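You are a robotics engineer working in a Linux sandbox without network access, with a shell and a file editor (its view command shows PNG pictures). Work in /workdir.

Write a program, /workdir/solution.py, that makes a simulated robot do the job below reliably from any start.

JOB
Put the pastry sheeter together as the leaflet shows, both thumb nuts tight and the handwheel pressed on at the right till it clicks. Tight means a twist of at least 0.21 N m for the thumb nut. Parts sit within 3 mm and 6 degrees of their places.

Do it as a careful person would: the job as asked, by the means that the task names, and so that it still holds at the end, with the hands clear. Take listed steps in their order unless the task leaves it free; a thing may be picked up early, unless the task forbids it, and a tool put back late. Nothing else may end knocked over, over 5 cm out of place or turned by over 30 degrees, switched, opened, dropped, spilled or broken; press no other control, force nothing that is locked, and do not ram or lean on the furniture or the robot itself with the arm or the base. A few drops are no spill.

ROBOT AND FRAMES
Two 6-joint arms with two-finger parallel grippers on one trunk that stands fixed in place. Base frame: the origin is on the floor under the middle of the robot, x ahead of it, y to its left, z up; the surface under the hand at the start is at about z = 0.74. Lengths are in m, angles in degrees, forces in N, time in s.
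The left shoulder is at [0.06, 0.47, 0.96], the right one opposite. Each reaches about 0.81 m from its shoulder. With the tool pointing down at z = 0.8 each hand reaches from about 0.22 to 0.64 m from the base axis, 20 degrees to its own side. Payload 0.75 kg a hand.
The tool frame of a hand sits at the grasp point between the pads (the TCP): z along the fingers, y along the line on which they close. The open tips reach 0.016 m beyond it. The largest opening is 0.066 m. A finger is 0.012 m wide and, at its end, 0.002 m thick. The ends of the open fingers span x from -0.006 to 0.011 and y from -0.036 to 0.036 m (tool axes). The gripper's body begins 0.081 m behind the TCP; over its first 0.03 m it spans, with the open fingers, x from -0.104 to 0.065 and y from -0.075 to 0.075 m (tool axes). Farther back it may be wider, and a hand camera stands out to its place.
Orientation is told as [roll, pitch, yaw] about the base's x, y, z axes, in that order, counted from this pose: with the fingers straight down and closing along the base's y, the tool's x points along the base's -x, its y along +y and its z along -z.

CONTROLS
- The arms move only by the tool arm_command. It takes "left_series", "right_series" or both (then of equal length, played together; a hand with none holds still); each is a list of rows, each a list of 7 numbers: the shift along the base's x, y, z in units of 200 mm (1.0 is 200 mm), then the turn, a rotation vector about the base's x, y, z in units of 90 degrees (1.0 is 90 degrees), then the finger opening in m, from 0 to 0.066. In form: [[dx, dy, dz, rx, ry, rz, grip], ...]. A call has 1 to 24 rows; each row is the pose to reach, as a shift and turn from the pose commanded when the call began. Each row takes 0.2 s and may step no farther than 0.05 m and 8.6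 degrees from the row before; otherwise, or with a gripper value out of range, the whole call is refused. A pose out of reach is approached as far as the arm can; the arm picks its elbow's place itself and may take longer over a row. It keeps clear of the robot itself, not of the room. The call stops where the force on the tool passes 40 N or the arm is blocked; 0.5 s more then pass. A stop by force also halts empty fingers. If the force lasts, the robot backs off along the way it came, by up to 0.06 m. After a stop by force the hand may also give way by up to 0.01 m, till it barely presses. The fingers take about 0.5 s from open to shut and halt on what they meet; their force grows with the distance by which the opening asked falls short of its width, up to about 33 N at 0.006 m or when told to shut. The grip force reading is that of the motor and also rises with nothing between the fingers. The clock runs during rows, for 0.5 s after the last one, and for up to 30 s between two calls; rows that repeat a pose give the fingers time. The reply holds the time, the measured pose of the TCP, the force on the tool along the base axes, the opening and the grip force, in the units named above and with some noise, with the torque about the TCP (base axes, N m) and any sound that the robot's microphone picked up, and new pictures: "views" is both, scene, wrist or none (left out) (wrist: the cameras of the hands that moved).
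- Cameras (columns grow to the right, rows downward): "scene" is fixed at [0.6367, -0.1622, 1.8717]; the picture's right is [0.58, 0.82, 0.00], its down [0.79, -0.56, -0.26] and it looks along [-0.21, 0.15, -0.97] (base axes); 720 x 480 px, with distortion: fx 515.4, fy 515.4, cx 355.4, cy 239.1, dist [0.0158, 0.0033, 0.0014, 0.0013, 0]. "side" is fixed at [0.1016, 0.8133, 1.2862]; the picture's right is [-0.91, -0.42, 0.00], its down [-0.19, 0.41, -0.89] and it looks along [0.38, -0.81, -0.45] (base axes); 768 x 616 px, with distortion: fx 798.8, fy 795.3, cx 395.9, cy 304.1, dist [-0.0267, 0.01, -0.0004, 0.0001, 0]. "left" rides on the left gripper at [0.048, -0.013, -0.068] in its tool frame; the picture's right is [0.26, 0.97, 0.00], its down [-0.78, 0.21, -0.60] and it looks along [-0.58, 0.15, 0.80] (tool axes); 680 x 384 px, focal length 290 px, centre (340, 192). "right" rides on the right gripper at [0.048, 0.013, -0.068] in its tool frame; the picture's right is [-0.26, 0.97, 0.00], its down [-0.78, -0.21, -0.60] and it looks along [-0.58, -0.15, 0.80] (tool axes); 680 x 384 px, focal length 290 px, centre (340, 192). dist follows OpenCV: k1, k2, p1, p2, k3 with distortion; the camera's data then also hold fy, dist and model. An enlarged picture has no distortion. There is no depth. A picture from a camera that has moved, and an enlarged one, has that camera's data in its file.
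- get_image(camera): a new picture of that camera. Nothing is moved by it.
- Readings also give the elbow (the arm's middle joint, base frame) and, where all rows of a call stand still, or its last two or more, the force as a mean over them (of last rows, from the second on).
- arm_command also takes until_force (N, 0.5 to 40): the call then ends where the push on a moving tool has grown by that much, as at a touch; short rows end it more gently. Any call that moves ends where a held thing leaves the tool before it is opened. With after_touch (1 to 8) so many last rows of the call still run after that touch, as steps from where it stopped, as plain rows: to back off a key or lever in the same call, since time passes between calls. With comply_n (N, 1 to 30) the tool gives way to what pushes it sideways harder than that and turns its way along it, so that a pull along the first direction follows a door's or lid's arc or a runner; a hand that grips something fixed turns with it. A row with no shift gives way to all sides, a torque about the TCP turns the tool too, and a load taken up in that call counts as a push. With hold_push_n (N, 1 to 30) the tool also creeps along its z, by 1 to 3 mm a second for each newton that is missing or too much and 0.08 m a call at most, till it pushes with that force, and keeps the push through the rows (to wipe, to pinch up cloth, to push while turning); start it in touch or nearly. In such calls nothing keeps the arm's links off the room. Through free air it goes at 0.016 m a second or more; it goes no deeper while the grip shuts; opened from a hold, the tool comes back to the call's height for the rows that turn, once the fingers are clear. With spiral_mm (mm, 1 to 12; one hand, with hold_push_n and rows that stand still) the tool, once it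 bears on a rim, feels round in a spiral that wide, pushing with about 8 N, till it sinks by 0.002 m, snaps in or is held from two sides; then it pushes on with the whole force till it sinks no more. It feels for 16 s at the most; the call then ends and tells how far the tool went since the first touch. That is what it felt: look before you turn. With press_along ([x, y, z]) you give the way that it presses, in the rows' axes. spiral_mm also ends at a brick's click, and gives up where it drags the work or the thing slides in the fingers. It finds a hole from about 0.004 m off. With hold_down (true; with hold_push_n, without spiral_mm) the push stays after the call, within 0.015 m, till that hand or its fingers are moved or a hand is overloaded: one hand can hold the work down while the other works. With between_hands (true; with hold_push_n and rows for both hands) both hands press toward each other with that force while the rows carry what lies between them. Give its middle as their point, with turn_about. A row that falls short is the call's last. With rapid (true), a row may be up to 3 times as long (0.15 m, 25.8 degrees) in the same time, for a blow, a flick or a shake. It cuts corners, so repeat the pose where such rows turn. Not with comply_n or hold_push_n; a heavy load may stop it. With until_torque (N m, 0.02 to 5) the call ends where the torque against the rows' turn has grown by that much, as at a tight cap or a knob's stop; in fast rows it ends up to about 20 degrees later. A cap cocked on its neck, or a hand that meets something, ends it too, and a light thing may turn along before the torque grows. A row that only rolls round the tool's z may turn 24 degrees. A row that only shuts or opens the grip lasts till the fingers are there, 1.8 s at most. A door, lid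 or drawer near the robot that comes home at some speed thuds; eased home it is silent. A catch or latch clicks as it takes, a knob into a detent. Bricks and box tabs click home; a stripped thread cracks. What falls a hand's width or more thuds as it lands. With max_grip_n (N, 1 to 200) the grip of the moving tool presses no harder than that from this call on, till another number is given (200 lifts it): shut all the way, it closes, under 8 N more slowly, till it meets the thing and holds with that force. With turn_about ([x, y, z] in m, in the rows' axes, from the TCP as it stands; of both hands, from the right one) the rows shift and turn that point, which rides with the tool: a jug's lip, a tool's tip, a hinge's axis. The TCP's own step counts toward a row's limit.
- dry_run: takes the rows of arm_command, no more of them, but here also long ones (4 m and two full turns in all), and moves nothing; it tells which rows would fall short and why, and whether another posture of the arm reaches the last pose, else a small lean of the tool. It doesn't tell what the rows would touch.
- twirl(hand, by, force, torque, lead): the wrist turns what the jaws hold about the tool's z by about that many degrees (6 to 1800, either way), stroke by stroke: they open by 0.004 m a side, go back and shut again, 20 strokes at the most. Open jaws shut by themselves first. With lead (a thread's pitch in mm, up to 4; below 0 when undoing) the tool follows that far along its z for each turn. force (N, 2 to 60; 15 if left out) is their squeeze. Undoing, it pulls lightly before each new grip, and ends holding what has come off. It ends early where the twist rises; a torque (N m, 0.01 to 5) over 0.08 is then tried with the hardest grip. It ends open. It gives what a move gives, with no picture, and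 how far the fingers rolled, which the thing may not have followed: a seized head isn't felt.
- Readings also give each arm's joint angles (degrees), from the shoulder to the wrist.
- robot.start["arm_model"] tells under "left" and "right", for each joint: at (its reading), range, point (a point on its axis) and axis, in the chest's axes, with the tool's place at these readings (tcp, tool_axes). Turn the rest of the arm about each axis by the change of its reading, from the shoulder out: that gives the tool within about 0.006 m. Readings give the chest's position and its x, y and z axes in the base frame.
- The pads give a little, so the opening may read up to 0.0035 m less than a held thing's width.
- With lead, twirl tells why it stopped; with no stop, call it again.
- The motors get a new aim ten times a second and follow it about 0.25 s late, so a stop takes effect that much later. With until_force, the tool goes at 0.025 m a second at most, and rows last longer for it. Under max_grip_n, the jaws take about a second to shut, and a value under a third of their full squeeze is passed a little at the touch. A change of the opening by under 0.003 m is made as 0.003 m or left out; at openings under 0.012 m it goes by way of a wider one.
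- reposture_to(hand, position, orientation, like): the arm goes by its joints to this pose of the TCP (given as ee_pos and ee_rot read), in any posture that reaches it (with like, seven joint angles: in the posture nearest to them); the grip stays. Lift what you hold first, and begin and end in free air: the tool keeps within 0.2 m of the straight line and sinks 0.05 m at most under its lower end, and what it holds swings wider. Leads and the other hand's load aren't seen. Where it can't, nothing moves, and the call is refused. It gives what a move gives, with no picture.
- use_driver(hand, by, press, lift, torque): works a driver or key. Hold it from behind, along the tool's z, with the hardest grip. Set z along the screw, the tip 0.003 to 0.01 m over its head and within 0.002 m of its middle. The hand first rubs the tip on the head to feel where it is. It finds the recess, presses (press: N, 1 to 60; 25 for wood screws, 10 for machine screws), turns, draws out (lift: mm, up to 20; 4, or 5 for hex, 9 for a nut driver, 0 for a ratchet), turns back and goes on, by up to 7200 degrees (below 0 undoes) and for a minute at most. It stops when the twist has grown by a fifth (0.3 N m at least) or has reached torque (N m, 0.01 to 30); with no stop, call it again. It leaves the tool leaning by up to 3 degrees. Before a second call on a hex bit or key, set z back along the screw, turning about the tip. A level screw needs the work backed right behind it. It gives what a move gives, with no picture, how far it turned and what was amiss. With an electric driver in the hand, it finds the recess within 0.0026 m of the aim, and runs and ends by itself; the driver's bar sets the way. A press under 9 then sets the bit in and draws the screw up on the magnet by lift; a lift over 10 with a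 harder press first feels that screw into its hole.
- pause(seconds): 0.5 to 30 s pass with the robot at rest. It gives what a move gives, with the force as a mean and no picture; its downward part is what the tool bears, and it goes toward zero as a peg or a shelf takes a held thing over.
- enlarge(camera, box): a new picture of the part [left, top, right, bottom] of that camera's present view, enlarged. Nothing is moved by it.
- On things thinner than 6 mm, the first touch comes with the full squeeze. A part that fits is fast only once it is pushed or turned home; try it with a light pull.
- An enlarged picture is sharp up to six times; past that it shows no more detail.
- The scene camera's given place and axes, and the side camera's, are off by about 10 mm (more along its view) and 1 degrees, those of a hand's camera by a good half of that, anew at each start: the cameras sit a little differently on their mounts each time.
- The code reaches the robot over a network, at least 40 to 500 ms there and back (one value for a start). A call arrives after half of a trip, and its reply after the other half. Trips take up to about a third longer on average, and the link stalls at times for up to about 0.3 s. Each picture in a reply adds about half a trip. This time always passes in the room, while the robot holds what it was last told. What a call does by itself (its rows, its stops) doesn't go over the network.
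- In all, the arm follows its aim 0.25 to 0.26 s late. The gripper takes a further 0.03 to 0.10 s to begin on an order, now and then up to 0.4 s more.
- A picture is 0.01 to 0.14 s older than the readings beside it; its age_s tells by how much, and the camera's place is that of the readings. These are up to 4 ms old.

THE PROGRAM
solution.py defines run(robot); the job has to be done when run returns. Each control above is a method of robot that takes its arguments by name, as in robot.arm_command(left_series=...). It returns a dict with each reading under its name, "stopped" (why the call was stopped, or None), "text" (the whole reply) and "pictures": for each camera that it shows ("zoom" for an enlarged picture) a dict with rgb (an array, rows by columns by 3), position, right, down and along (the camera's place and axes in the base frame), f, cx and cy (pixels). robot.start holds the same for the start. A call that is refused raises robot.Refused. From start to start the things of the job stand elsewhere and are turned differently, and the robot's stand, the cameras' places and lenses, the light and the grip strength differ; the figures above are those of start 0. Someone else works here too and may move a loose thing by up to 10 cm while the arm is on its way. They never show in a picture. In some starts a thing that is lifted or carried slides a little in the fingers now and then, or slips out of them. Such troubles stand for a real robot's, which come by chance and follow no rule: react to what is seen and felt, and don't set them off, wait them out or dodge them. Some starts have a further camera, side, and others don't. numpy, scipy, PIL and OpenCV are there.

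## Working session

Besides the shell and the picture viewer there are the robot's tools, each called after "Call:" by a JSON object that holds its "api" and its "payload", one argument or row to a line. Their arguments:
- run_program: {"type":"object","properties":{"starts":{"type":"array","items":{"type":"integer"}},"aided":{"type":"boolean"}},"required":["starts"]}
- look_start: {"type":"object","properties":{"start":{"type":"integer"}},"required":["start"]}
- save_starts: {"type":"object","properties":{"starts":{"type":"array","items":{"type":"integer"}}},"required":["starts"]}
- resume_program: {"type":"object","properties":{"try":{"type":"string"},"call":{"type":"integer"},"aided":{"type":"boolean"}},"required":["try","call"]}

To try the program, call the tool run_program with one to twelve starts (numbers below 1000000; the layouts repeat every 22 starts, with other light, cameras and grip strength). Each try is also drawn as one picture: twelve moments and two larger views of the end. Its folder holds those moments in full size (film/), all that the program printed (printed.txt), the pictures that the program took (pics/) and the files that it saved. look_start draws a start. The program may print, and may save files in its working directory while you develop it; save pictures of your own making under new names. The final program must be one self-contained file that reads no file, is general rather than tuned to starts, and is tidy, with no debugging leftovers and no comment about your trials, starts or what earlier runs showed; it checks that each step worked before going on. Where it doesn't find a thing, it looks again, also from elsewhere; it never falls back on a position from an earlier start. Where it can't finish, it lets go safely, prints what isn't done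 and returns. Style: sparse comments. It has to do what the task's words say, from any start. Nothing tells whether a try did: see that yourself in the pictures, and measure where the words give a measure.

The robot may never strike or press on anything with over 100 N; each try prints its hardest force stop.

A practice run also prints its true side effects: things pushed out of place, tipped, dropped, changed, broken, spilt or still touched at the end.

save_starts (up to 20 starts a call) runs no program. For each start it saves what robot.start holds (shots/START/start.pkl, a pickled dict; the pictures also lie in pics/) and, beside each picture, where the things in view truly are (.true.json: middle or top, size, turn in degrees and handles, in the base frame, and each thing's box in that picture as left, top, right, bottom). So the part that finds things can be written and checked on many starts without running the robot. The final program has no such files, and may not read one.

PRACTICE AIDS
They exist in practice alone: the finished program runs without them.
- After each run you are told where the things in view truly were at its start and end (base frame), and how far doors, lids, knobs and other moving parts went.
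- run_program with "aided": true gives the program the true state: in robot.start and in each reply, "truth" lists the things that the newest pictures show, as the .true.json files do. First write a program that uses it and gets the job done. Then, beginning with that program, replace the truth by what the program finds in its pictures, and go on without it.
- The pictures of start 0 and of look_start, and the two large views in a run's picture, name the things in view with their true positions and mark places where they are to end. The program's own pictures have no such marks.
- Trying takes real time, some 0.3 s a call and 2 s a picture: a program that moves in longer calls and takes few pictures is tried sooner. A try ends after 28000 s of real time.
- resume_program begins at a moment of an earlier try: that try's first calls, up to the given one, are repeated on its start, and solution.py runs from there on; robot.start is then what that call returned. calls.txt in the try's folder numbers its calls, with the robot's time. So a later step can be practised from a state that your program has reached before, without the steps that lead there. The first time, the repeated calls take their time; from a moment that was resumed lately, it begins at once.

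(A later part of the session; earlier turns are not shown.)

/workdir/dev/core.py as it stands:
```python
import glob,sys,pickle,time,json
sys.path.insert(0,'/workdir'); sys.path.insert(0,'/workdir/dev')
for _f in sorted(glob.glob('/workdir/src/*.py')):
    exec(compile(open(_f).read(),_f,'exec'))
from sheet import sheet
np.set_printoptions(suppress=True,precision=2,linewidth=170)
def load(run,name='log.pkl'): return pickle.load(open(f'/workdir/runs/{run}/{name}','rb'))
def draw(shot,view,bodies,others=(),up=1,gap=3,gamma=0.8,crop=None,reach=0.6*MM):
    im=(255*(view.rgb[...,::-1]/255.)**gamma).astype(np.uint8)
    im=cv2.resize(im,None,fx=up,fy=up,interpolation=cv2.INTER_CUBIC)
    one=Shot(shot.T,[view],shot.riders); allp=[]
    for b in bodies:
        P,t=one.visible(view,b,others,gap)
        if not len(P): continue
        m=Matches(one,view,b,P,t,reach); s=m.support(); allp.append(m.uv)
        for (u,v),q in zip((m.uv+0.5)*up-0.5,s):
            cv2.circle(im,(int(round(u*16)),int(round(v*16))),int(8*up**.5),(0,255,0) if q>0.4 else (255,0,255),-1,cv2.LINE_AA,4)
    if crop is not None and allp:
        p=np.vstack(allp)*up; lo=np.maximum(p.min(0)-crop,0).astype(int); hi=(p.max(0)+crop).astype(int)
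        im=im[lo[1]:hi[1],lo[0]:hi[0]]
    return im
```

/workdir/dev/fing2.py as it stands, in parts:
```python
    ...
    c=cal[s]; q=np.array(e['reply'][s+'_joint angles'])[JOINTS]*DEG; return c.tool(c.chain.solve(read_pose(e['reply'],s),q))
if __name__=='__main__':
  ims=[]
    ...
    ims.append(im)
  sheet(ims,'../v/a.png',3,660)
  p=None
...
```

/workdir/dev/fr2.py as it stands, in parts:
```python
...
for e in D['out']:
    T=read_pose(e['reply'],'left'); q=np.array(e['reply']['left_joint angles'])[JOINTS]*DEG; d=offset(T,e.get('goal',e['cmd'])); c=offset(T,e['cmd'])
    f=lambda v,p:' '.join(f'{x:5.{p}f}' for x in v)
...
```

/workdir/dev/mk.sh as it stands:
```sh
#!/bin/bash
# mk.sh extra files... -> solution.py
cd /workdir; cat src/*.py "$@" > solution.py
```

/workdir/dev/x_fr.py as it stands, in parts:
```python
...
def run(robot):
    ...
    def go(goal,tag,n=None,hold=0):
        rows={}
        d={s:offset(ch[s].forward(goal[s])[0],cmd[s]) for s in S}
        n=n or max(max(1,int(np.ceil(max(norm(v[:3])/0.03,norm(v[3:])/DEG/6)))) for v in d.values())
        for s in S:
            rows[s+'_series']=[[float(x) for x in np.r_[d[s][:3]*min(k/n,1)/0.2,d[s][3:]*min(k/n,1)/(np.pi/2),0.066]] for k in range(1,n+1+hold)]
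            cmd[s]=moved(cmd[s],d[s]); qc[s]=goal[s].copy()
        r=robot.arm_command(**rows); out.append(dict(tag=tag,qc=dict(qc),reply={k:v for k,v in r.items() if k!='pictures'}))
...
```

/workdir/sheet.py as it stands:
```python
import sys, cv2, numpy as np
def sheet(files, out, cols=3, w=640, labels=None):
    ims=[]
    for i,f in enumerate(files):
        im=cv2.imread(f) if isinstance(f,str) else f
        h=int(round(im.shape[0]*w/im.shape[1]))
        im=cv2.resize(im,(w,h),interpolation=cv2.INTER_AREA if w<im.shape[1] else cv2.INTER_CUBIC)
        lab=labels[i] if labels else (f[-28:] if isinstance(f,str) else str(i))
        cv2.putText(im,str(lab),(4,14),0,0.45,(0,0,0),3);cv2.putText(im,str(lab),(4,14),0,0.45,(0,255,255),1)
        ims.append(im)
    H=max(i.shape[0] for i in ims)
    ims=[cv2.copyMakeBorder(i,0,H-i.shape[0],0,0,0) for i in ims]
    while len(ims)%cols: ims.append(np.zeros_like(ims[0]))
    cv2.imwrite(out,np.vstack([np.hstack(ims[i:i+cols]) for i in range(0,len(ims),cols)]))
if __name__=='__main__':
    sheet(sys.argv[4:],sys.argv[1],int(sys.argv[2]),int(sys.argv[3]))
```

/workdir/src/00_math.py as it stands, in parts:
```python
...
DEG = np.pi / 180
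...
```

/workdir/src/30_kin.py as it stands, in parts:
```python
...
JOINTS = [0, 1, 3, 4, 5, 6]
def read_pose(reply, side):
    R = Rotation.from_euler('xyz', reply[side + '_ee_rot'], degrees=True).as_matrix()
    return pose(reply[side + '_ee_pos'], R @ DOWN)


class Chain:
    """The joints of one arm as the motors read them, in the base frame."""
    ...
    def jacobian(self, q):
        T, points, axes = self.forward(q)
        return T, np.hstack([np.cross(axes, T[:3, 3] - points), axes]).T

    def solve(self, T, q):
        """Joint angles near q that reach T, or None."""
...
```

Call:
{"api": "run_program", "payload": {
  "starts": [3,0,5]
}}

```text
start 3: the program crashed; ended at 59 s after 64 calls; force stops 0; side effects: none; picture: runs/010_start3/film.png
truly, at the start (base frame, m): flour pan middle [0.376, -0.429, 0.763], turned -98.0 degrees; lower bearing middle [0.44, 0.055, 0.768], turned -121.0 degrees; lower bearing middle [0.37, 0.138, 0.768], turned -1.0 degrees; gap block middle [0.307, -0.019, 0.775], turned 143.0 degrees; gap block middle [0.381, 0.383, 0.757], turned -1.0 degrees; top block middle [0.478, 0.366, 0.757], turned -14.0 degrees; top block middle [0.357, 0.037, 0.768], turned -98.0 degrees; steel roller middle [0.545, 0.165, 0.777], turned -8.0 degrees; wooden roller middle [0.626, 0.163, 0.777], turned -8.0 degrees; dough table middle [0.459, -0.41, 0.766], turned -98.0 degrees; dough table middle [0.579, -0.457, 0.766], turned 41.0 degrees; finger guard middle [0.33, -0.09, 0.777], turned -98.0 degrees; bridge plate middle [0.463, 0.185, 0.777], turned -98.0 degrees; thumb nut middle [0.275, -0.42, 0.764], turned -73.0 degrees; thumb nut middle [0.361, -0.544, 0.749], turned -147.0 degrees; handwheel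 middle [0.326, -0.29, 0.793], turned -8.0 degrees
truly, at the end (base frame, m): flour pan middle [0.376, -0.429, 0.763], turned -98.0 degrees; lower bearing middle [0.44, 0.055, 0.768], turned -121.0 degrees; lower bearing middle [0.37, 0.138, 0.768], turned -1.0 degrees; gap block middle [0.307, -0.019, 0.775], turned 143.0 degrees; gap block middle [0.381, 0.383, 0.757], turned -1.0 degrees; top block middle [0.478, 0.366, 0.757], turned -14.0 degrees; top block middle [0.357, 0.037, 0.768], turned -98.0 degrees; steel roller middle [0.545, 0.165, 0.777], turned -8.0 degrees; wooden roller middle [0.626, 0.163, 0.777], turned -8.0 degrees; dough table middle [0.459, -0.41, 0.766], turned -98.0 degrees; dough table middle [0.579, -0.457, 0.766], turned 41.0 degrees; finger guard middle [0.33, -0.09, 0.777], turned -98.0 degrees; bridge plate middle [0.463, 0.185, 0.777], turned -98.0 degrees; thumb nut middle [0.275, -0.42, 0.764], turned -73.0 degrees; thumb nut middle [0.361, -0.544, 0.749], turned -147.0 degrees; handwheel middle [0.326, -0.29, 0.793], turned -8.0 degrees
Traceback (most recent call last):
  File "solution.py", line 619, in run
    go({s:q0[s]+rng.normal(0,1.2*DEG,6) for s in S},'rand',n=[1,4][i%2])
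    ~~^^^^^^^^^^^^^^^^^^^^^^^^^^^^^^^^^^^^^^^^^^^^^^^^^^^^^^^^^^^^^^^^^^
  File "solution.py", line 611, in go
    r=robot.arm_command(**rows); out.append(dict(tag=tag,qc=dict(qc),reply={k:v for k,v in r.items() if k!='pictures'}))
Refused: row 1 steps farther than a row can; nothing moved

start 0: the program crashed; ended at 58 s after 64 calls; force stops 0; side effects: none; picture: runs/010_start0/film.png
truly, at the start (base frame, m): flour pan middle [0.354, -0.331, 0.763], turned -101.0 degrees; lower bearing middle [0.407, 0.236, 0.768], turned -177.0 degrees; lower bearing middle [0.351, 0.204, 0.768], turned -1.0 degrees; gap block middle [0.431, 0.154, 0.775], turned 113.0 degrees; gap block middle [0.521, 0.404, 0.775], turned -32.0 degrees; top block middle [0.498, 0.126, 0.768], turned -110.0 degrees; top block middle [0.426, 0.355, 0.768], turned 93.0 degrees; steel roller middle [0.563, 0.251, 0.777], turned -11.0 degrees; wooden roller middle [0.643, 0.243, 0.777], turned -11.0 degrees; dough table middle [0.439, -0.317, 0.766], turned -101.0 degrees; dough table middle [0.487, -0.439, 0.766], turned -102.0 degrees; finger guard middle [0.331, 0.011, 0.777], turned -101.0 degrees; bridge plate middle [0.482, 0.276, 0.777], turned -101.0 degrees; thumb nut middle [0.282, -0.286, 0.764], turned -101.0 degrees; thumb nut middle [0.354, -0.45, 0.749], turned 172.0 degrees; handwheel middle [0.314, -0.188, 0.793], turned -11.0 degrees
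truly, at the end (base frame, m): flour pan middle [0.354, -0.331, 0.763], turned -101.0 degrees; lower bearing middle [0.407, 0.236, 0.768], turned -177.0 degrees; lower bearing middle [0.351, 0.204, 0.768], turned -1.0 degrees; gap block middle [0.431, 0.154, 0.775], turned 113.0 degrees; gap block middle [0.521, 0.404, 0.775], turned -32.0 degrees; top block middle [0.498, 0.126, 0.768], turned -110.0 degrees; top block middle [0.426, 0.355, 0.768], turned 93.0 degrees; steel roller middle [0.563, 0.251, 0.777], turned -11.0 degrees; wooden roller middle [0.643, 0.243, 0.777], turned -11.0 degrees; dough table middle [0.439, -0.317, 0.766], turned -101.0 degrees; dough table middle [0.487, -0.439, 0.766], turned -102.0 degrees; finger guard middle [0.331, 0.011, 0.777], turned -101.0 degrees; bridge plate middle [0.482, 0.276, 0.777], turned -101.0 degrees; thumb nut middle [0.282, -0.286, 0.764], turned -101.0 degrees; thumb nut middle [0.354, -0.45, 0.749], turned 172.0 degrees; handwheel middle [0.314, -0.188, 0.793], turned -11.0 degrees
Traceback (most recent call last):
  File "solution.py", line 619, in run
    go({s:q0[s]+rng.normal(0,1.2*DEG,6) for s in S},'rand',n=[1,4][i%2])
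    ~~^^^^^^^^^^^^^^^^^^^^^^^^^^^^^^^^^^^^^^^^^^^^^^^^^^^^^^^^^^^^^^^^^^
  File "solution.py", line 611, in go
    r=robot.arm_command(**rows); out.append(dict(tag=tag,qc=dict(qc),reply={k:v for k,v in r.items() if k!='pictures'}))
Refused: row 1 steps farther than a row can; nothing moved

start 5: the program crashed; ended at 68 s after 64 calls; force stops 0; side effects: none; picture: runs/010_start5/film.png
truly, at the start (base frame, m): flour pan middle [0.437, -0.337, 0.763], turned -83.0 degrees; lower bearing middle [0.306, 0.211, 0.768], turned 102.0 degrees; lower bearing middle [0.328, 0.431, 0.76], turned 171.0 degrees; gap block middle [0.239, 0.205, 0.775], turned 119.0 degrees; gap block middle [0.226, 0.296, 0.775], turned -142.0 degrees; top block middle [0.305, 0.154, 0.768], turned 62.0 degrees; top block middle [0.287, 0.36, 0.768], turned -77.0 degrees; steel roller middle [0.446, 0.281, 0.777], turned 7.0 degrees; wooden roller middle [0.525, 0.3, 0.777], turned 7.0 degrees; dough table middle [0.512, -0.297, 0.766], turned -83.0 degrees; dough table middle [0.663, -0.318, 0.765], turned -148.0 degrees; finger guard middle [0.305, -0.021, 0.777], turned -83.0 degrees; bridge plate middle [0.362, 0.279, 0.777], turned -83.0 degrees; thumb nut middle [0.354, -0.317, 0.764], turned -83.0 degrees; thumb nut middle [0.356, -0.44, 0.764], turned -87.0 degrees; handwheel middle [0.353, -0.215, 0.793], turned 7.0 degrees
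truly, at the end (base frame, m): flour pan middle [0.437, -0.337, 0.763], turned -83.0 degrees; lower bearing middle [0.306, 0.211, 0.768], turned 102.0 degrees; lower bearing middle [0.328, 0.431, 0.76], turned 171.0 degrees; gap block middle [0.239, 0.205, 0.775], turned 119.0 degrees; gap block middle [0.226, 0.296, 0.775], turned -142.0 degrees; top block middle [0.305, 0.154, 0.768], turned 62.0 degrees; top block middle [0.287, 0.36, 0.768], turned -77.0 degrees; steel roller middle [0.446, 0.281, 0.777], turned 7.0 degrees; wooden roller middle [0.525, 0.3, 0.777], turned 7.0 degrees; dough table middle [0.512, -0.297, 0.766], turned -83.0 degrees; dough table middle [0.663, -0.318, 0.765], turned -148.0 degrees; finger guard middle [0.305, -0.021, 0.777], turned -83.0 degrees; bridge plate middle [0.362, 0.279, 0.777], turned -83.0 degrees; thumb nut middle [0.354, -0.317, 0.764], turned -83.0 degrees; thumb nut middle [0.356, -0.44, 0.764], turned -87.0 degrees; handwheel middle [0.353, -0.215, 0.793], turned 7.0 degrees
Traceback (most recent call last):
  File "solution.py", line 619, in run
    go({s:q0[s]+rng.normal(0,1.2*DEG,6) for s in S},'rand',n=[1,4][i%2])
    ~~^^^^^^^^^^^^^^^^^^^^^^^^^^^^^^^^^^^^^^^^^^^^^^^^^^^^^^^^^^^^^^^^^^
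  File "solution.py", line 611, in go
    r=robot.arm_command(**rows); out.append(dict(tag=tag,qc=dict(qc),reply={k:v for k,v in r.items() if k!='pictures'}))
Refused: row 1 steps farther than a row can; nothing moved
```

```bash
cd /workdir
sed -i 's/n=n or max(max(1,/n=max(max(n or 1,/' dev/x_fr.py && dev/mk.sh dev/x_fr.py
```

```text
(no output)
```

Call:
{"api": "run_program", "payload": {
  "starts": [3,0]
}}

```text
start 3: the program ran to its end; ended at 132 s after 136 calls; force stops 0; side effects: none; picture: runs/011_start3/film.png
truly, at the start (base frame, m): flour pan middle [0.376, -0.429, 0.763], turned -98.0 degrees; lower bearing middle [0.44, 0.055, 0.768], turned -121.0 degrees; lower bearing middle [0.37, 0.138, 0.768], turned -1.0 degrees; gap block middle [0.307, -0.019, 0.775], turned 143.0 degrees; gap block middle [0.381, 0.383, 0.757], turned -1.0 degrees; top block middle [0.478, 0.366, 0.757], turned -14.0 degrees; top block middle [0.357, 0.037, 0.768], turned -98.0 degrees; steel roller middle [0.545, 0.165, 0.777], turned -8.0 degrees; wooden roller middle [0.626, 0.163, 0.777], turned -8.0 degrees; dough table middle [0.459, -0.41, 0.766], turned -98.0 degrees; dough table middle [0.579, -0.457, 0.766], turned 41.0 degrees; finger guard middle [0.33, -0.09, 0.777], turned -98.0 degrees; bridge plate middle [0.463, 0.185, 0.777], turned -98.0 degrees; thumb nut middle [0.275, -0.42, 0.764], turned -73.0 degrees; thumb nut middle [0.361, -0.544, 0.749], turned -147.0 degrees; handwheel middle [0.326, -0.29, 0.793], turned -8.0 degrees
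truly, at the end (base frame, m): flour pan middle [0.376, -0.429, 0.763], turned -98.0 degrees; lower bearing middle [0.44, 0.055, 0.768], turned -121.0 degrees; lower bearing middle [0.37, 0.138, 0.768], turned -1.0 degrees; gap block middle [0.307, -0.019, 0.775], turned 143.0 degrees; gap block middle [0.381, 0.383, 0.757], turned -1.0 degrees; top block middle [0.478, 0.366, 0.757], turned -14.0 degrees; top block middle [0.357, 0.037, 0.768], turned -98.0 degrees; steel roller middle [0.545, 0.165, 0.777], turned -8.0 degrees; wooden roller middle [0.626, 0.163, 0.777], turned -8.0 degrees; dough table middle [0.459, -0.41, 0.766], turned -98.0 degrees; dough table middle [0.579, -0.457, 0.766], turned 41.0 degrees; finger guard middle [0.33, -0.09, 0.777], turned -98.0 degrees; bridge plate middle [0.463, 0.185, 0.777], turned -98.0 degrees; thumb nut middle [0.275, -0.42, 0.764], turned -73.0 degrees; thumb nut middle [0.361, -0.544, 0.749], turned -147.0 degrees; handwheel middle [0.326, -0.29, 0.793], turned -8.0 degrees

start 0: the program ran to its end; ended at 131 s after 136 calls; force stops 0; side effects: none; picture: runs/011_start0/film.png
truly, at the start (base frame, m): flour pan middle [0.354, -0.331, 0.763], turned -101.0 degrees; lower bearing middle [0.407, 0.236, 0.768], turned -177.0 degrees; lower bearing middle [0.351, 0.204, 0.768], turned -1.0 degrees; gap block middle [0.431, 0.154, 0.775], turned 113.0 degrees; gap block middle [0.521, 0.404, 0.775], turned -32.0 degrees; top block middle [0.498, 0.126, 0.768], turned -110.0 degrees; top block middle [0.426, 0.355, 0.768], turned 93.0 degrees; steel roller middle [0.563, 0.251, 0.777], turned -11.0 degrees; wooden roller middle [0.643, 0.243, 0.777], turned -11.0 degrees; dough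 table middle [0.439, -0.317, 0.766], turned -101.0 degrees; dough table middle [0.487, -0.439, 0.766], turned -102.0 degrees; finger guard middle [0.331, 0.011, 0.777], turned -101.0 degrees; bridge plate middle [0.482, 0.276, 0.777], turned -101.0 degrees; thumb nut middle [0.282, -0.286, 0.764], turned -101.0 degrees; thumb nut middle [0.354, -0.45, 0.749], turned 172.0 degrees; handwheel middle [0.314, -0.188, 0.793], turned -11.0 degrees
truly, at the end (base frame, m): flour pan middle [0.354, -0.331, 0.763], turned -101.0 degrees; lower bearing middle [0.407, 0.236, 0.768], turned -177.0 degrees; lower bearing middle [0.351, 0.204, 0.768], turned -1.0 degrees; gap block middle [0.431, 0.154, 0.775], turned 113.0 degrees; gap block middle [0.521, 0.404, 0.775], turned -32.0 degrees; top block middle [0.498, 0.126, 0.768], turned -110.0 degrees; top block middle [0.426, 0.355, 0.768], turned 93.0 degrees; steel roller middle [0.563, 0.251, 0.777], turned -11.0 degrees; wooden roller middle [0.643, 0.243, 0.777], turned -11.0 degrees; dough table middle [0.439, -0.317, 0.766], turned -101.0 degrees; dough table middle [0.487, -0.439, 0.766], turned -102.0 degrees; finger guard middle [0.331, 0.011, 0.777], turned -101.0 degrees; bridge plate middle [0.482, 0.276, 0.777], turned -101.0 degrees; thumb nut middle [0.282, -0.286, 0.764], turned -101.0 degrees; thumb nut middle [0.354, -0.45, 0.749], turned 172.0 degrees; handwheel middle [0.314, -0.188, 0.793], turned -11.0 degrees
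```

```bash
cd /workdir/dev && cat > fr3.py <<'E'
from core import *
def plot(series,out,w=900,h=170):
    rows=[]
    for name,curves in series:
        im=np.full((h,w,3),255,np.uint8); allv=np.concatenate(curves); lo,hi=allv.min(),allv.max()+1e-9
        for c,col in zip(curves,((0,0,255),(255,0,0),(0,150,0),(0,0,0))):
            p=np.c_[np.linspace(5,w-5,len(c)),h-5-(c-lo)/(hi-lo)*(h-10)].astype(np.int32); cv2.polylines(im,[p],False,col,1,cv2.LINE_AA)
            for a in p: cv2.circle(im,tuple(int(x) for x in a),2,col,-1)
        cv2.putText(im,f'{name} [{lo:.2f},{hi:.2f}]',(3,12),0,0.45,(0,0,0)); cv2.line(im,(0,h-1),(w,h-1),(0,0,0)); rows.append(im)
    return np.vstack(rows)
def get(run,s):
    D=load(run); ch=Chain(D['start'],s); Q=[];C=[]
    for e in D['out']:
        q=np.array(e['reply'][s+'_joint angles'])[JOINTS]*DEG; Q.append(ch.solve(read_pose(e['reply'],s),q)); C.append(e['qc'][s])
    return D,ch,np.array(Q)/DEG,np.array(C)/DEG
if __name__=='__main__':
    cols=[]
    for run,s in(('011_start3','left'),('011_start0','right')):
        D,ch,Q,C=get(run,s); print(D['out'][5]['reply']['text'])
        cols.append(plot([(f'{run} {s} j{j}',[C[:68,j]-C[0,j],Q[:68,j]-C[0,j],Q[:68,j]-C[:68,j]]) for j in range(6)],None))
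    cv2.imwrite('../v/a.png',np.hstack(cols))
E
python3 fr3.py
```

```text
time: 6.3
left_ee_pos: [0.3545, 0.1685, 0.9727]
left_ee_rot: [0.5, 2.0, -0.1]
left_contact_force: [6.0, -6.4, -0.4]
left_moment: [-0.06, -0.05, -0.04]
left_opening: 0.0661
left_gripper_force: 0.0
left_joint angles: [45.2, 14.8, 0.0, 87.2, 1.1, 79.8, 44.8]
left_elbow: [0.1548, 0.375, 1.2349]
right_ee_pos: [0.3531, -0.1703, 0.975]
right_ee_rot: [-0.9, 0.7, 0.0]
right_contact_force: [0.7, -0.5, 1.5]
right_moment: [0.01, -0.06, 0.04]
right_opening: 0.0661
right_gripper_force: 0.1
right_joint angles: [45.7, 13.9, 0.0, 88.1, -0.1, 79.3, 45.6]
right_elbow: [0.151, -0.3771, 1.237]
left joints allow a turn about the tool's z of: [220.0, -130.0]
right joints allow a turn about the tool's z of: [130.0, -220.0]
chest position: [-0.0, 0.0, 0.9601]
chest axes: [[1.0, 0.0, 0.0], [0.0, 1.0, 0.0], [0.0, 0.0, 1.0]]
time: 5.1
left_ee_pos: [0.3534, 0.1712, 0.9772]
left_ee_rot: [0.4, 1.0, 0.2]
left_contact_force: [-2.4, 2.6, -0.1]
left_moment: [-0.11, -0.12, -0.03]
left_opening: 0.0661
left_gripper_force: 0.0
left_joint angles: [45.3, 13.6, 0.0, 88.1, 0.5, 79.3, 45.4]
left_elbow: [0.1498, 0.3788, 1.238]
right_ee_pos: [0.3541, -0.169, 0.9709]
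right_ee_rot: [-0.9, 1.6, -0.2]
right_contact_force: [4.8, 3.6, 0.0]
right_moment: [0.07, -0.17, 0.06]
right_opening: 0.0661
right_gripper_force: 0.1
right_joint angles: [45.4, 14.8, 0.0, 87.7, 0.6, 79.4, 45.4]
right_elbow: [0.1539, -0.375, 1.2351]
left joints allow a turn about the tool's z of: [220.0, -130.0]
right joints allow a turn about the tool's z of: [130.0, -220.0]
chest position: [0.0002, -0.0001, 0.9598]
chest axes: [[1.0, 0.0, 0.0], [0.0, 1.0, 0.0], [0.0, 0.0, 1.0]]
```

View /workdir/v/a.png

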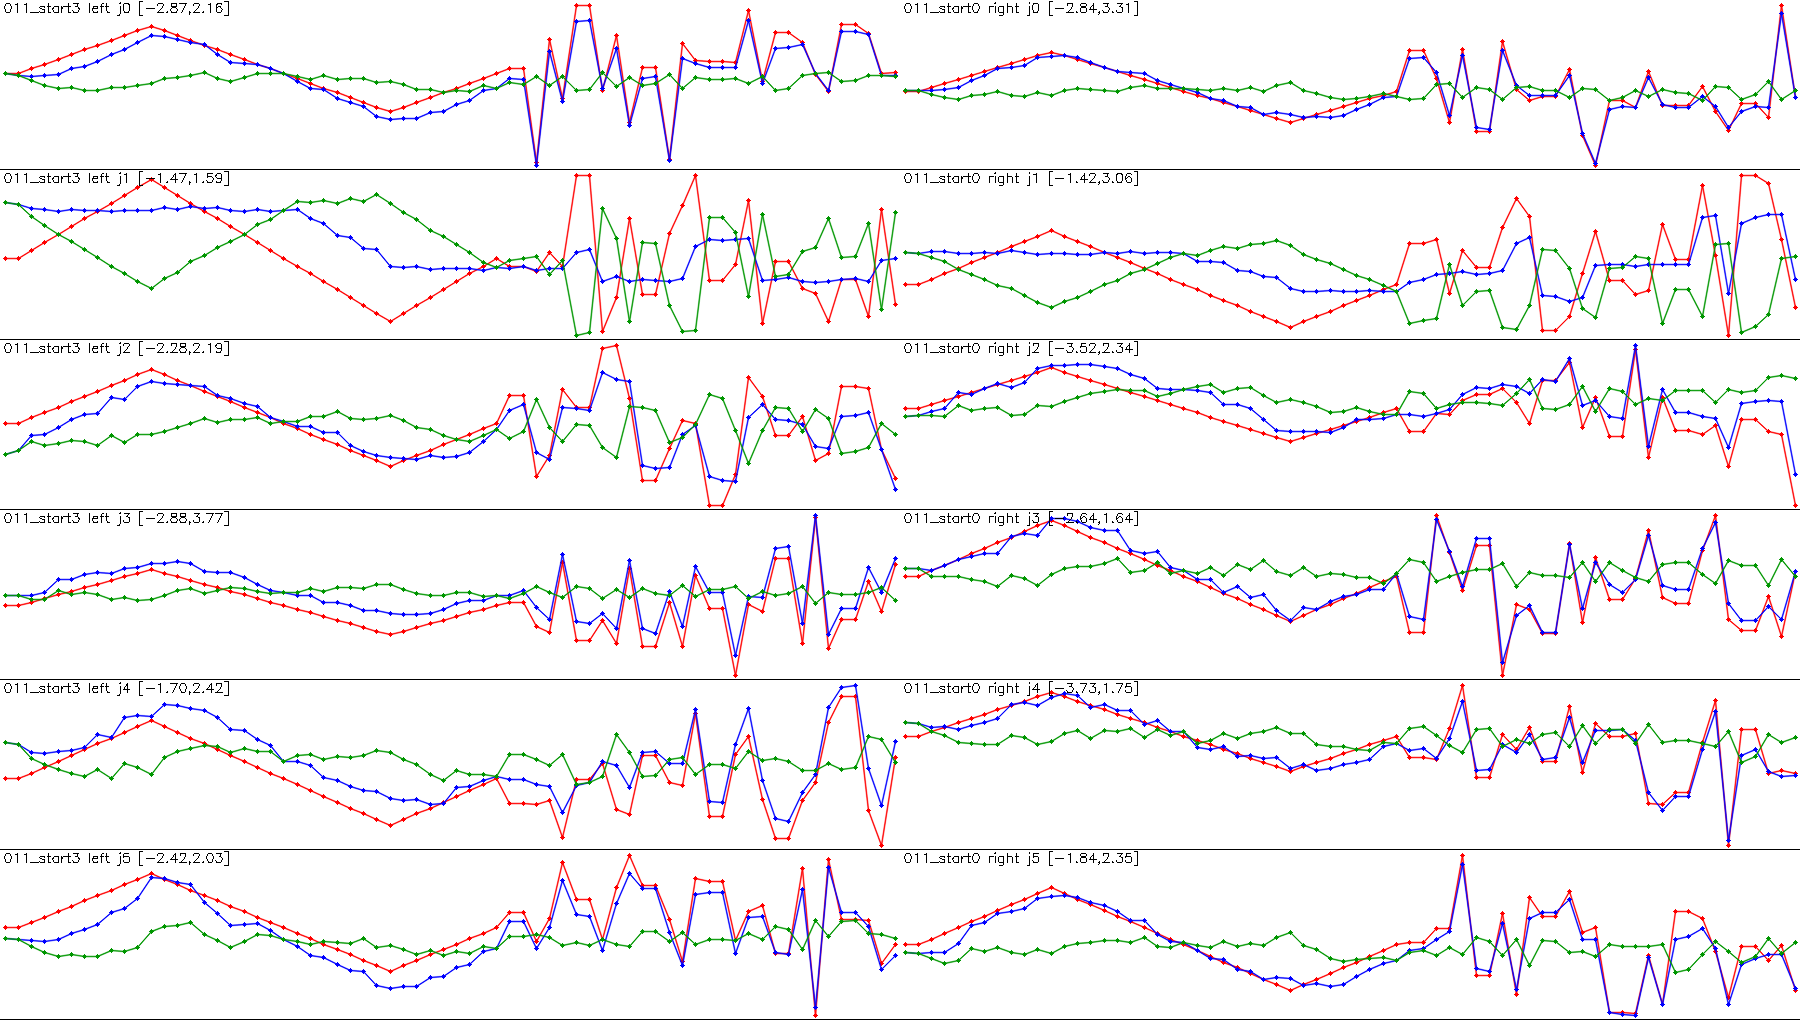

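```bash
cd /workdir/dev && cat > fr4.py <<'E'
from fr3 import *
cols=[]
for run in('011_start3','011_start0'):
  for s in('left','right'):
    D,ch,Q,C=get(run,s); n=len(Q)
    tau=np.array([ch.jacobian(q*DEG)[1].T@np.r_[e['reply'][s+'_contact_force'],e['reply'][s+'_moment']] for q,e in zip(Q,D['out'])])
    E=Q-C; R=[]; out=[]
    for j in range(6):
        def res(x):
            d,b=x; p=np.clip(Q[:-1,j],C[1:,j]+b-d,C[1:,j]+b+d); return Q[1:,j]-p
        f=least_squares(res,[0.3,0]); R.append(res(f.x)); k=np.polyfit(tau[:,j],E[:,j],1)
        out.append(f'j{j} d={f.x[0]:.2f} b={f.x[1]:.2f} rms={R[-1].std():.2f} | kp={1/k[0]/DEG:.0f} resid={np.std(E[:,j]-np.polyval(k,tau[:,j])):.2f} tau {np.percentile(tau[:,j],5):.2f}..{np.percentile(tau[:,j],95):.2f}')
    print(run,s); print('\n'.join(out)); R=np.array(R).T
    X_=np.array([ch.jacobian(q*DEG)[1]@r*DEG for q,r in zip(Q[1:],R)]); print(' cart rms',X_[:,:3].std(0)*1000,X_[:,3:].std(0)/DEG)
    print(' ramp',X_[2:36,:3].std(0)*1000,' corr j',np.corrcoef(R.T)[np.triu_indices(6,1)])
    if (run,s) in(('011_start3','left'),('011_start0','right')):
        kp=[43,265,227,10.4,37,10.4]
        cols.append(plot([(f'{run} {s} j{j}',[E[:,j],tau[:,j]/kp[j]/DEG]) for j in range(6)],None))
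cv2.imwrite('../v/a.png',np.hstack(cols))
E
python3 fr4.py
```

```text
011_start3 left
j0 d=0.18 b=-0.19 rms=0.10 | kp=624 resid=0.19 tau -0.62..0.62
j1 d=1.24 b=-0.18 rms=0.07 | kp=126 resid=0.66 tau -1.15..1.86
j2 d=0.51 b=0.05 rms=0.22 | kp=308 resid=0.27 tau -2.53..2.73
j3 d=0.23 b=0.68 rms=0.16 | kp=142 resid=0.23 tau -0.32..0.36
j4 d=0.35 b=0.24 rms=0.24 | kp=1187 resid=0.38 tau -1.80..1.57
j5 d=0.34 b=-0.71 rms=0.33 | kp=53 resid=0.44 tau -0.05..0.05
 cart rms [0.86 0.87 1.18] [0.18 0.17 0.33]
 ramp [0.61 0.51 0.56]  corr j [-0.    0.1  -0.03 -0.07  0.04 -0.3  -0.01  0.21 -0.03  0.26 -0.62 -0.21 -0.31 -0.56  0.46]
011_start3 right
j0 d=0.14 b=0.25 rms=0.08 | kp=676 resid=0.15 tau -0.58..0.63
j1 d=1.06 b=0.50 rms=0.09 | kp=115 resid=0.65 tau -1.15..1.70
j2 d=0.38 b=0.43 rms=0.18 | kp=329 resid=0.25 tau -2.18..2.37
j3 d=0.16 b=-0.73 rms=0.14 | kp=246 resid=0.20 tau -0.30..0.32
j4 d=0.29 b=-0.07 rms=0.18 | kp=562 resid=0.27 tau -1.69..1.56
j5 d=0.16 b=0.42 rms=0.18 | kp=37 resid=0.22 tau -0.05..0.05
 cart rms [0.58 0.77 1.19] [0.18 0.15 0.14]
 ramp [0.69 0.61 0.86]  corr j [-0.05 -0.2  -0.38  0.21  0.33  0.02 -0.19  0.05  0.21 -0.32 -0.44  0.31  0.17 -0.61 -0.11]
011_start0 left
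j0 d=0.18 b=-0.06 rms=0.10 | kp=451 resid=0.18 tau -0.52..0.64
j1 d=1.13 b=0.19 rms=0.08 | kp=97 resid=0.59 tau -1.24..1.62
j2 d=0.40 b=0.47 rms=0.18 | kp=310 resid=0.24 tau -2.09..2.07
j3 d=0.17 b=0.08 rms=0.14 | kp=174 resid=0.19 tau -0.29..0.35
j4 d=0.19 b=-0.29 rms=0.17 | kp=1068 resid=0.24 tau -1.45..1.26
j5 d=0.13 b=-0.17 rms=0.20 | kp=114 resid=0.23 tau -0.04..0.05
 cart rms [0.84 0.65 1.15] [0.16 0.17 0.17]
 ramp [0.95 0.58 1.04]  corr j [ 0.17  0.18 -0.37  0.12  0.46 -0.1  -0.02  0.09 -0.01  0.06 -0.47  0.13 -0.   -0.5   0.11]
011_start0 right
j0 d=0.19 b=-0.06 rms=0.09 | kp=294 resid=0.18 tau -0.47..0.53
j1 d=1.09 b=0.04 rms=0.10 | kp=117 resid=0.61 tau -1.05..1.82
j2 d=0.46 b=0.54 rms=0.21 | kp=327 resid=0.29 tau -2.46..2.39
j3 d=0.17 b=0.10 rms=0.14 | kp=178 resid=0.20 tau -0.30..0.40
j4 d=0.28 b=-0.30 rms=0.23 | kp=552 resid=0.31 tau -1.81..1.51
j5 d=0.27 b=-0.30 rms=0.20 | kp=21 resid=0.27 tau -0.06..0.05
 cart rms [0.68 0.67 1.06] [0.15 0.16 0.2 ]
 ramp [0.64 0.5  0.66]  corr j [ 0.12  0.02 -0.5   0.04  0.41 -0.42 -0.12  0.29  0.04  0.02 -0.66 -0.12 -0.   -0.44  0.36]
```

View /workdir/v/a.png

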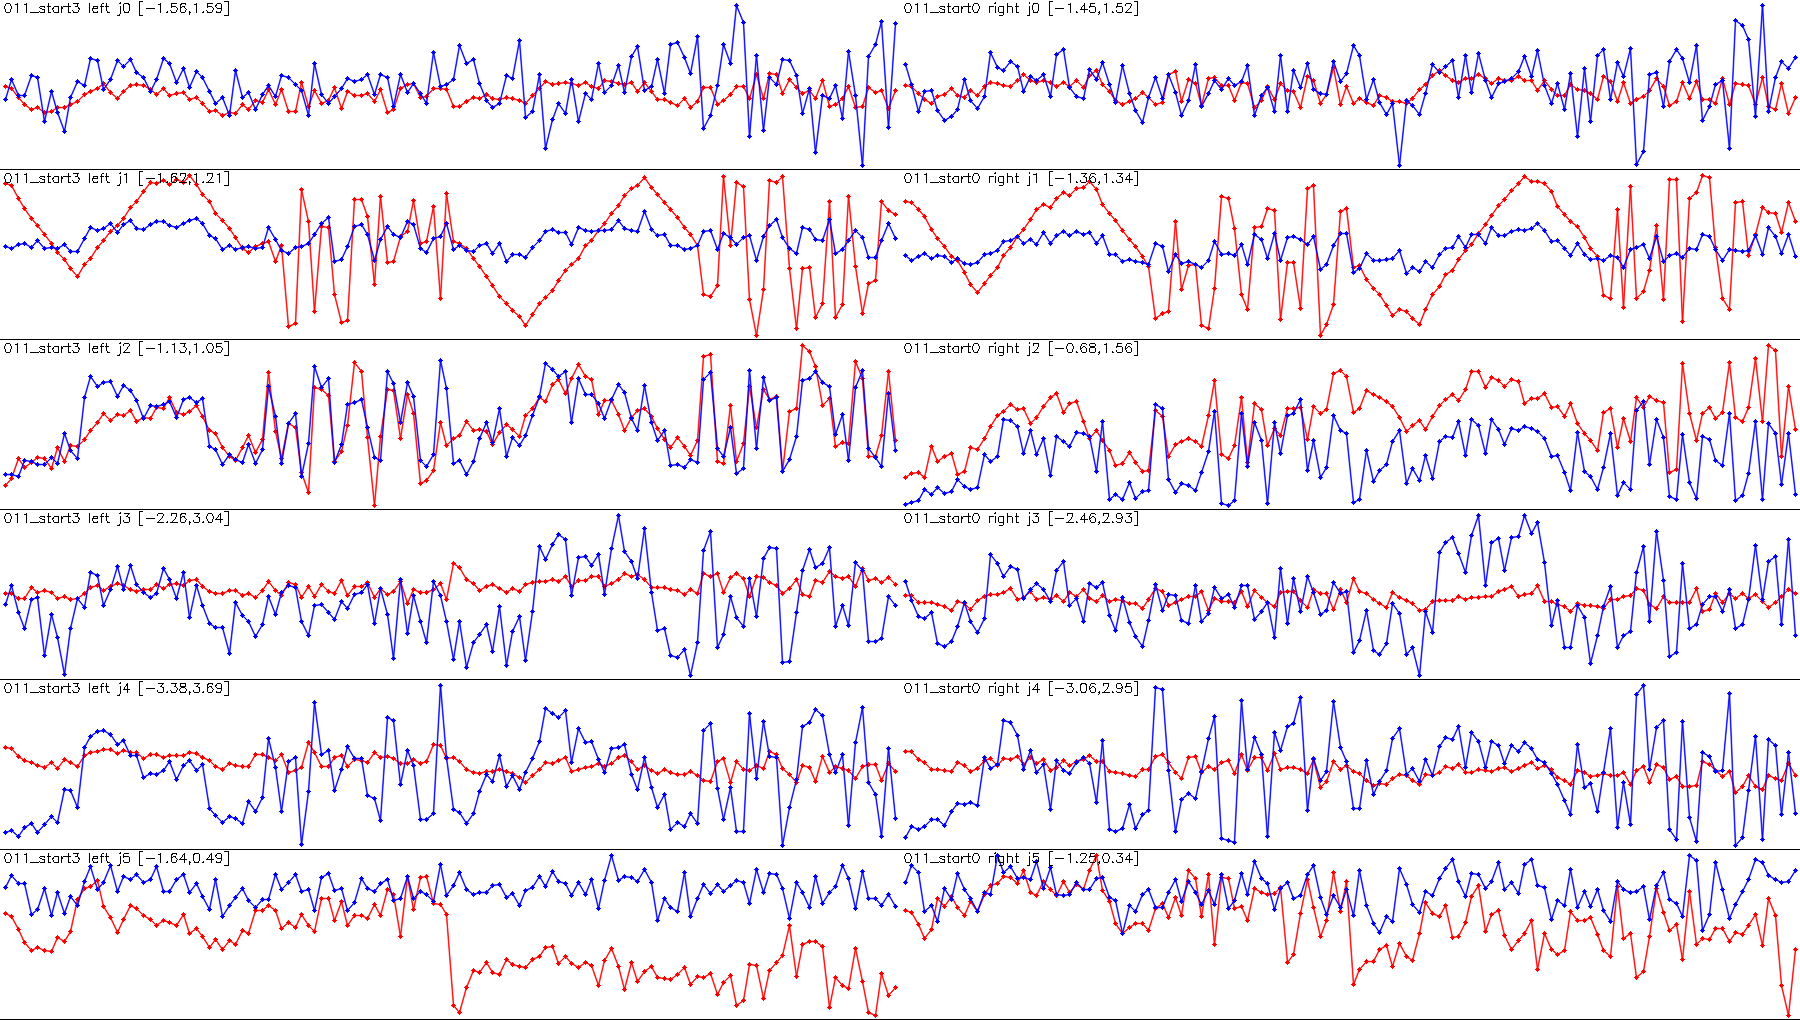

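```bash
cd /workdir
cd dev && cat > look7.py <<'E'
from pm import *
ims=[];lab=[]
for st in sys.argv[2].split(','):
    D=load('007_start'+st)
    for i,e in enumerate(D['log']):
        if e['tag'] in sys.argv[1].split(','): ims.append(e['pics'][1]['rgb'][...,::-1].copy()); lab.append(f"{st}/{i} {e['tag']} {e['side']}")
print(len(ims), sorted({e['tag'] for e in D['log']}))
sheet(ims,'../v/a.png',3,660,lab)
E
python3 look7.py "lower bearing,gap block,top block" 0,1
```

```text
15 ['bridge plate', 'dough table', 'finger guard', 'flour pan', 'frame', 'gap block', 'handwheel', 'steel roller', 'thumb nut', 'top block', 'wooden roller']
```

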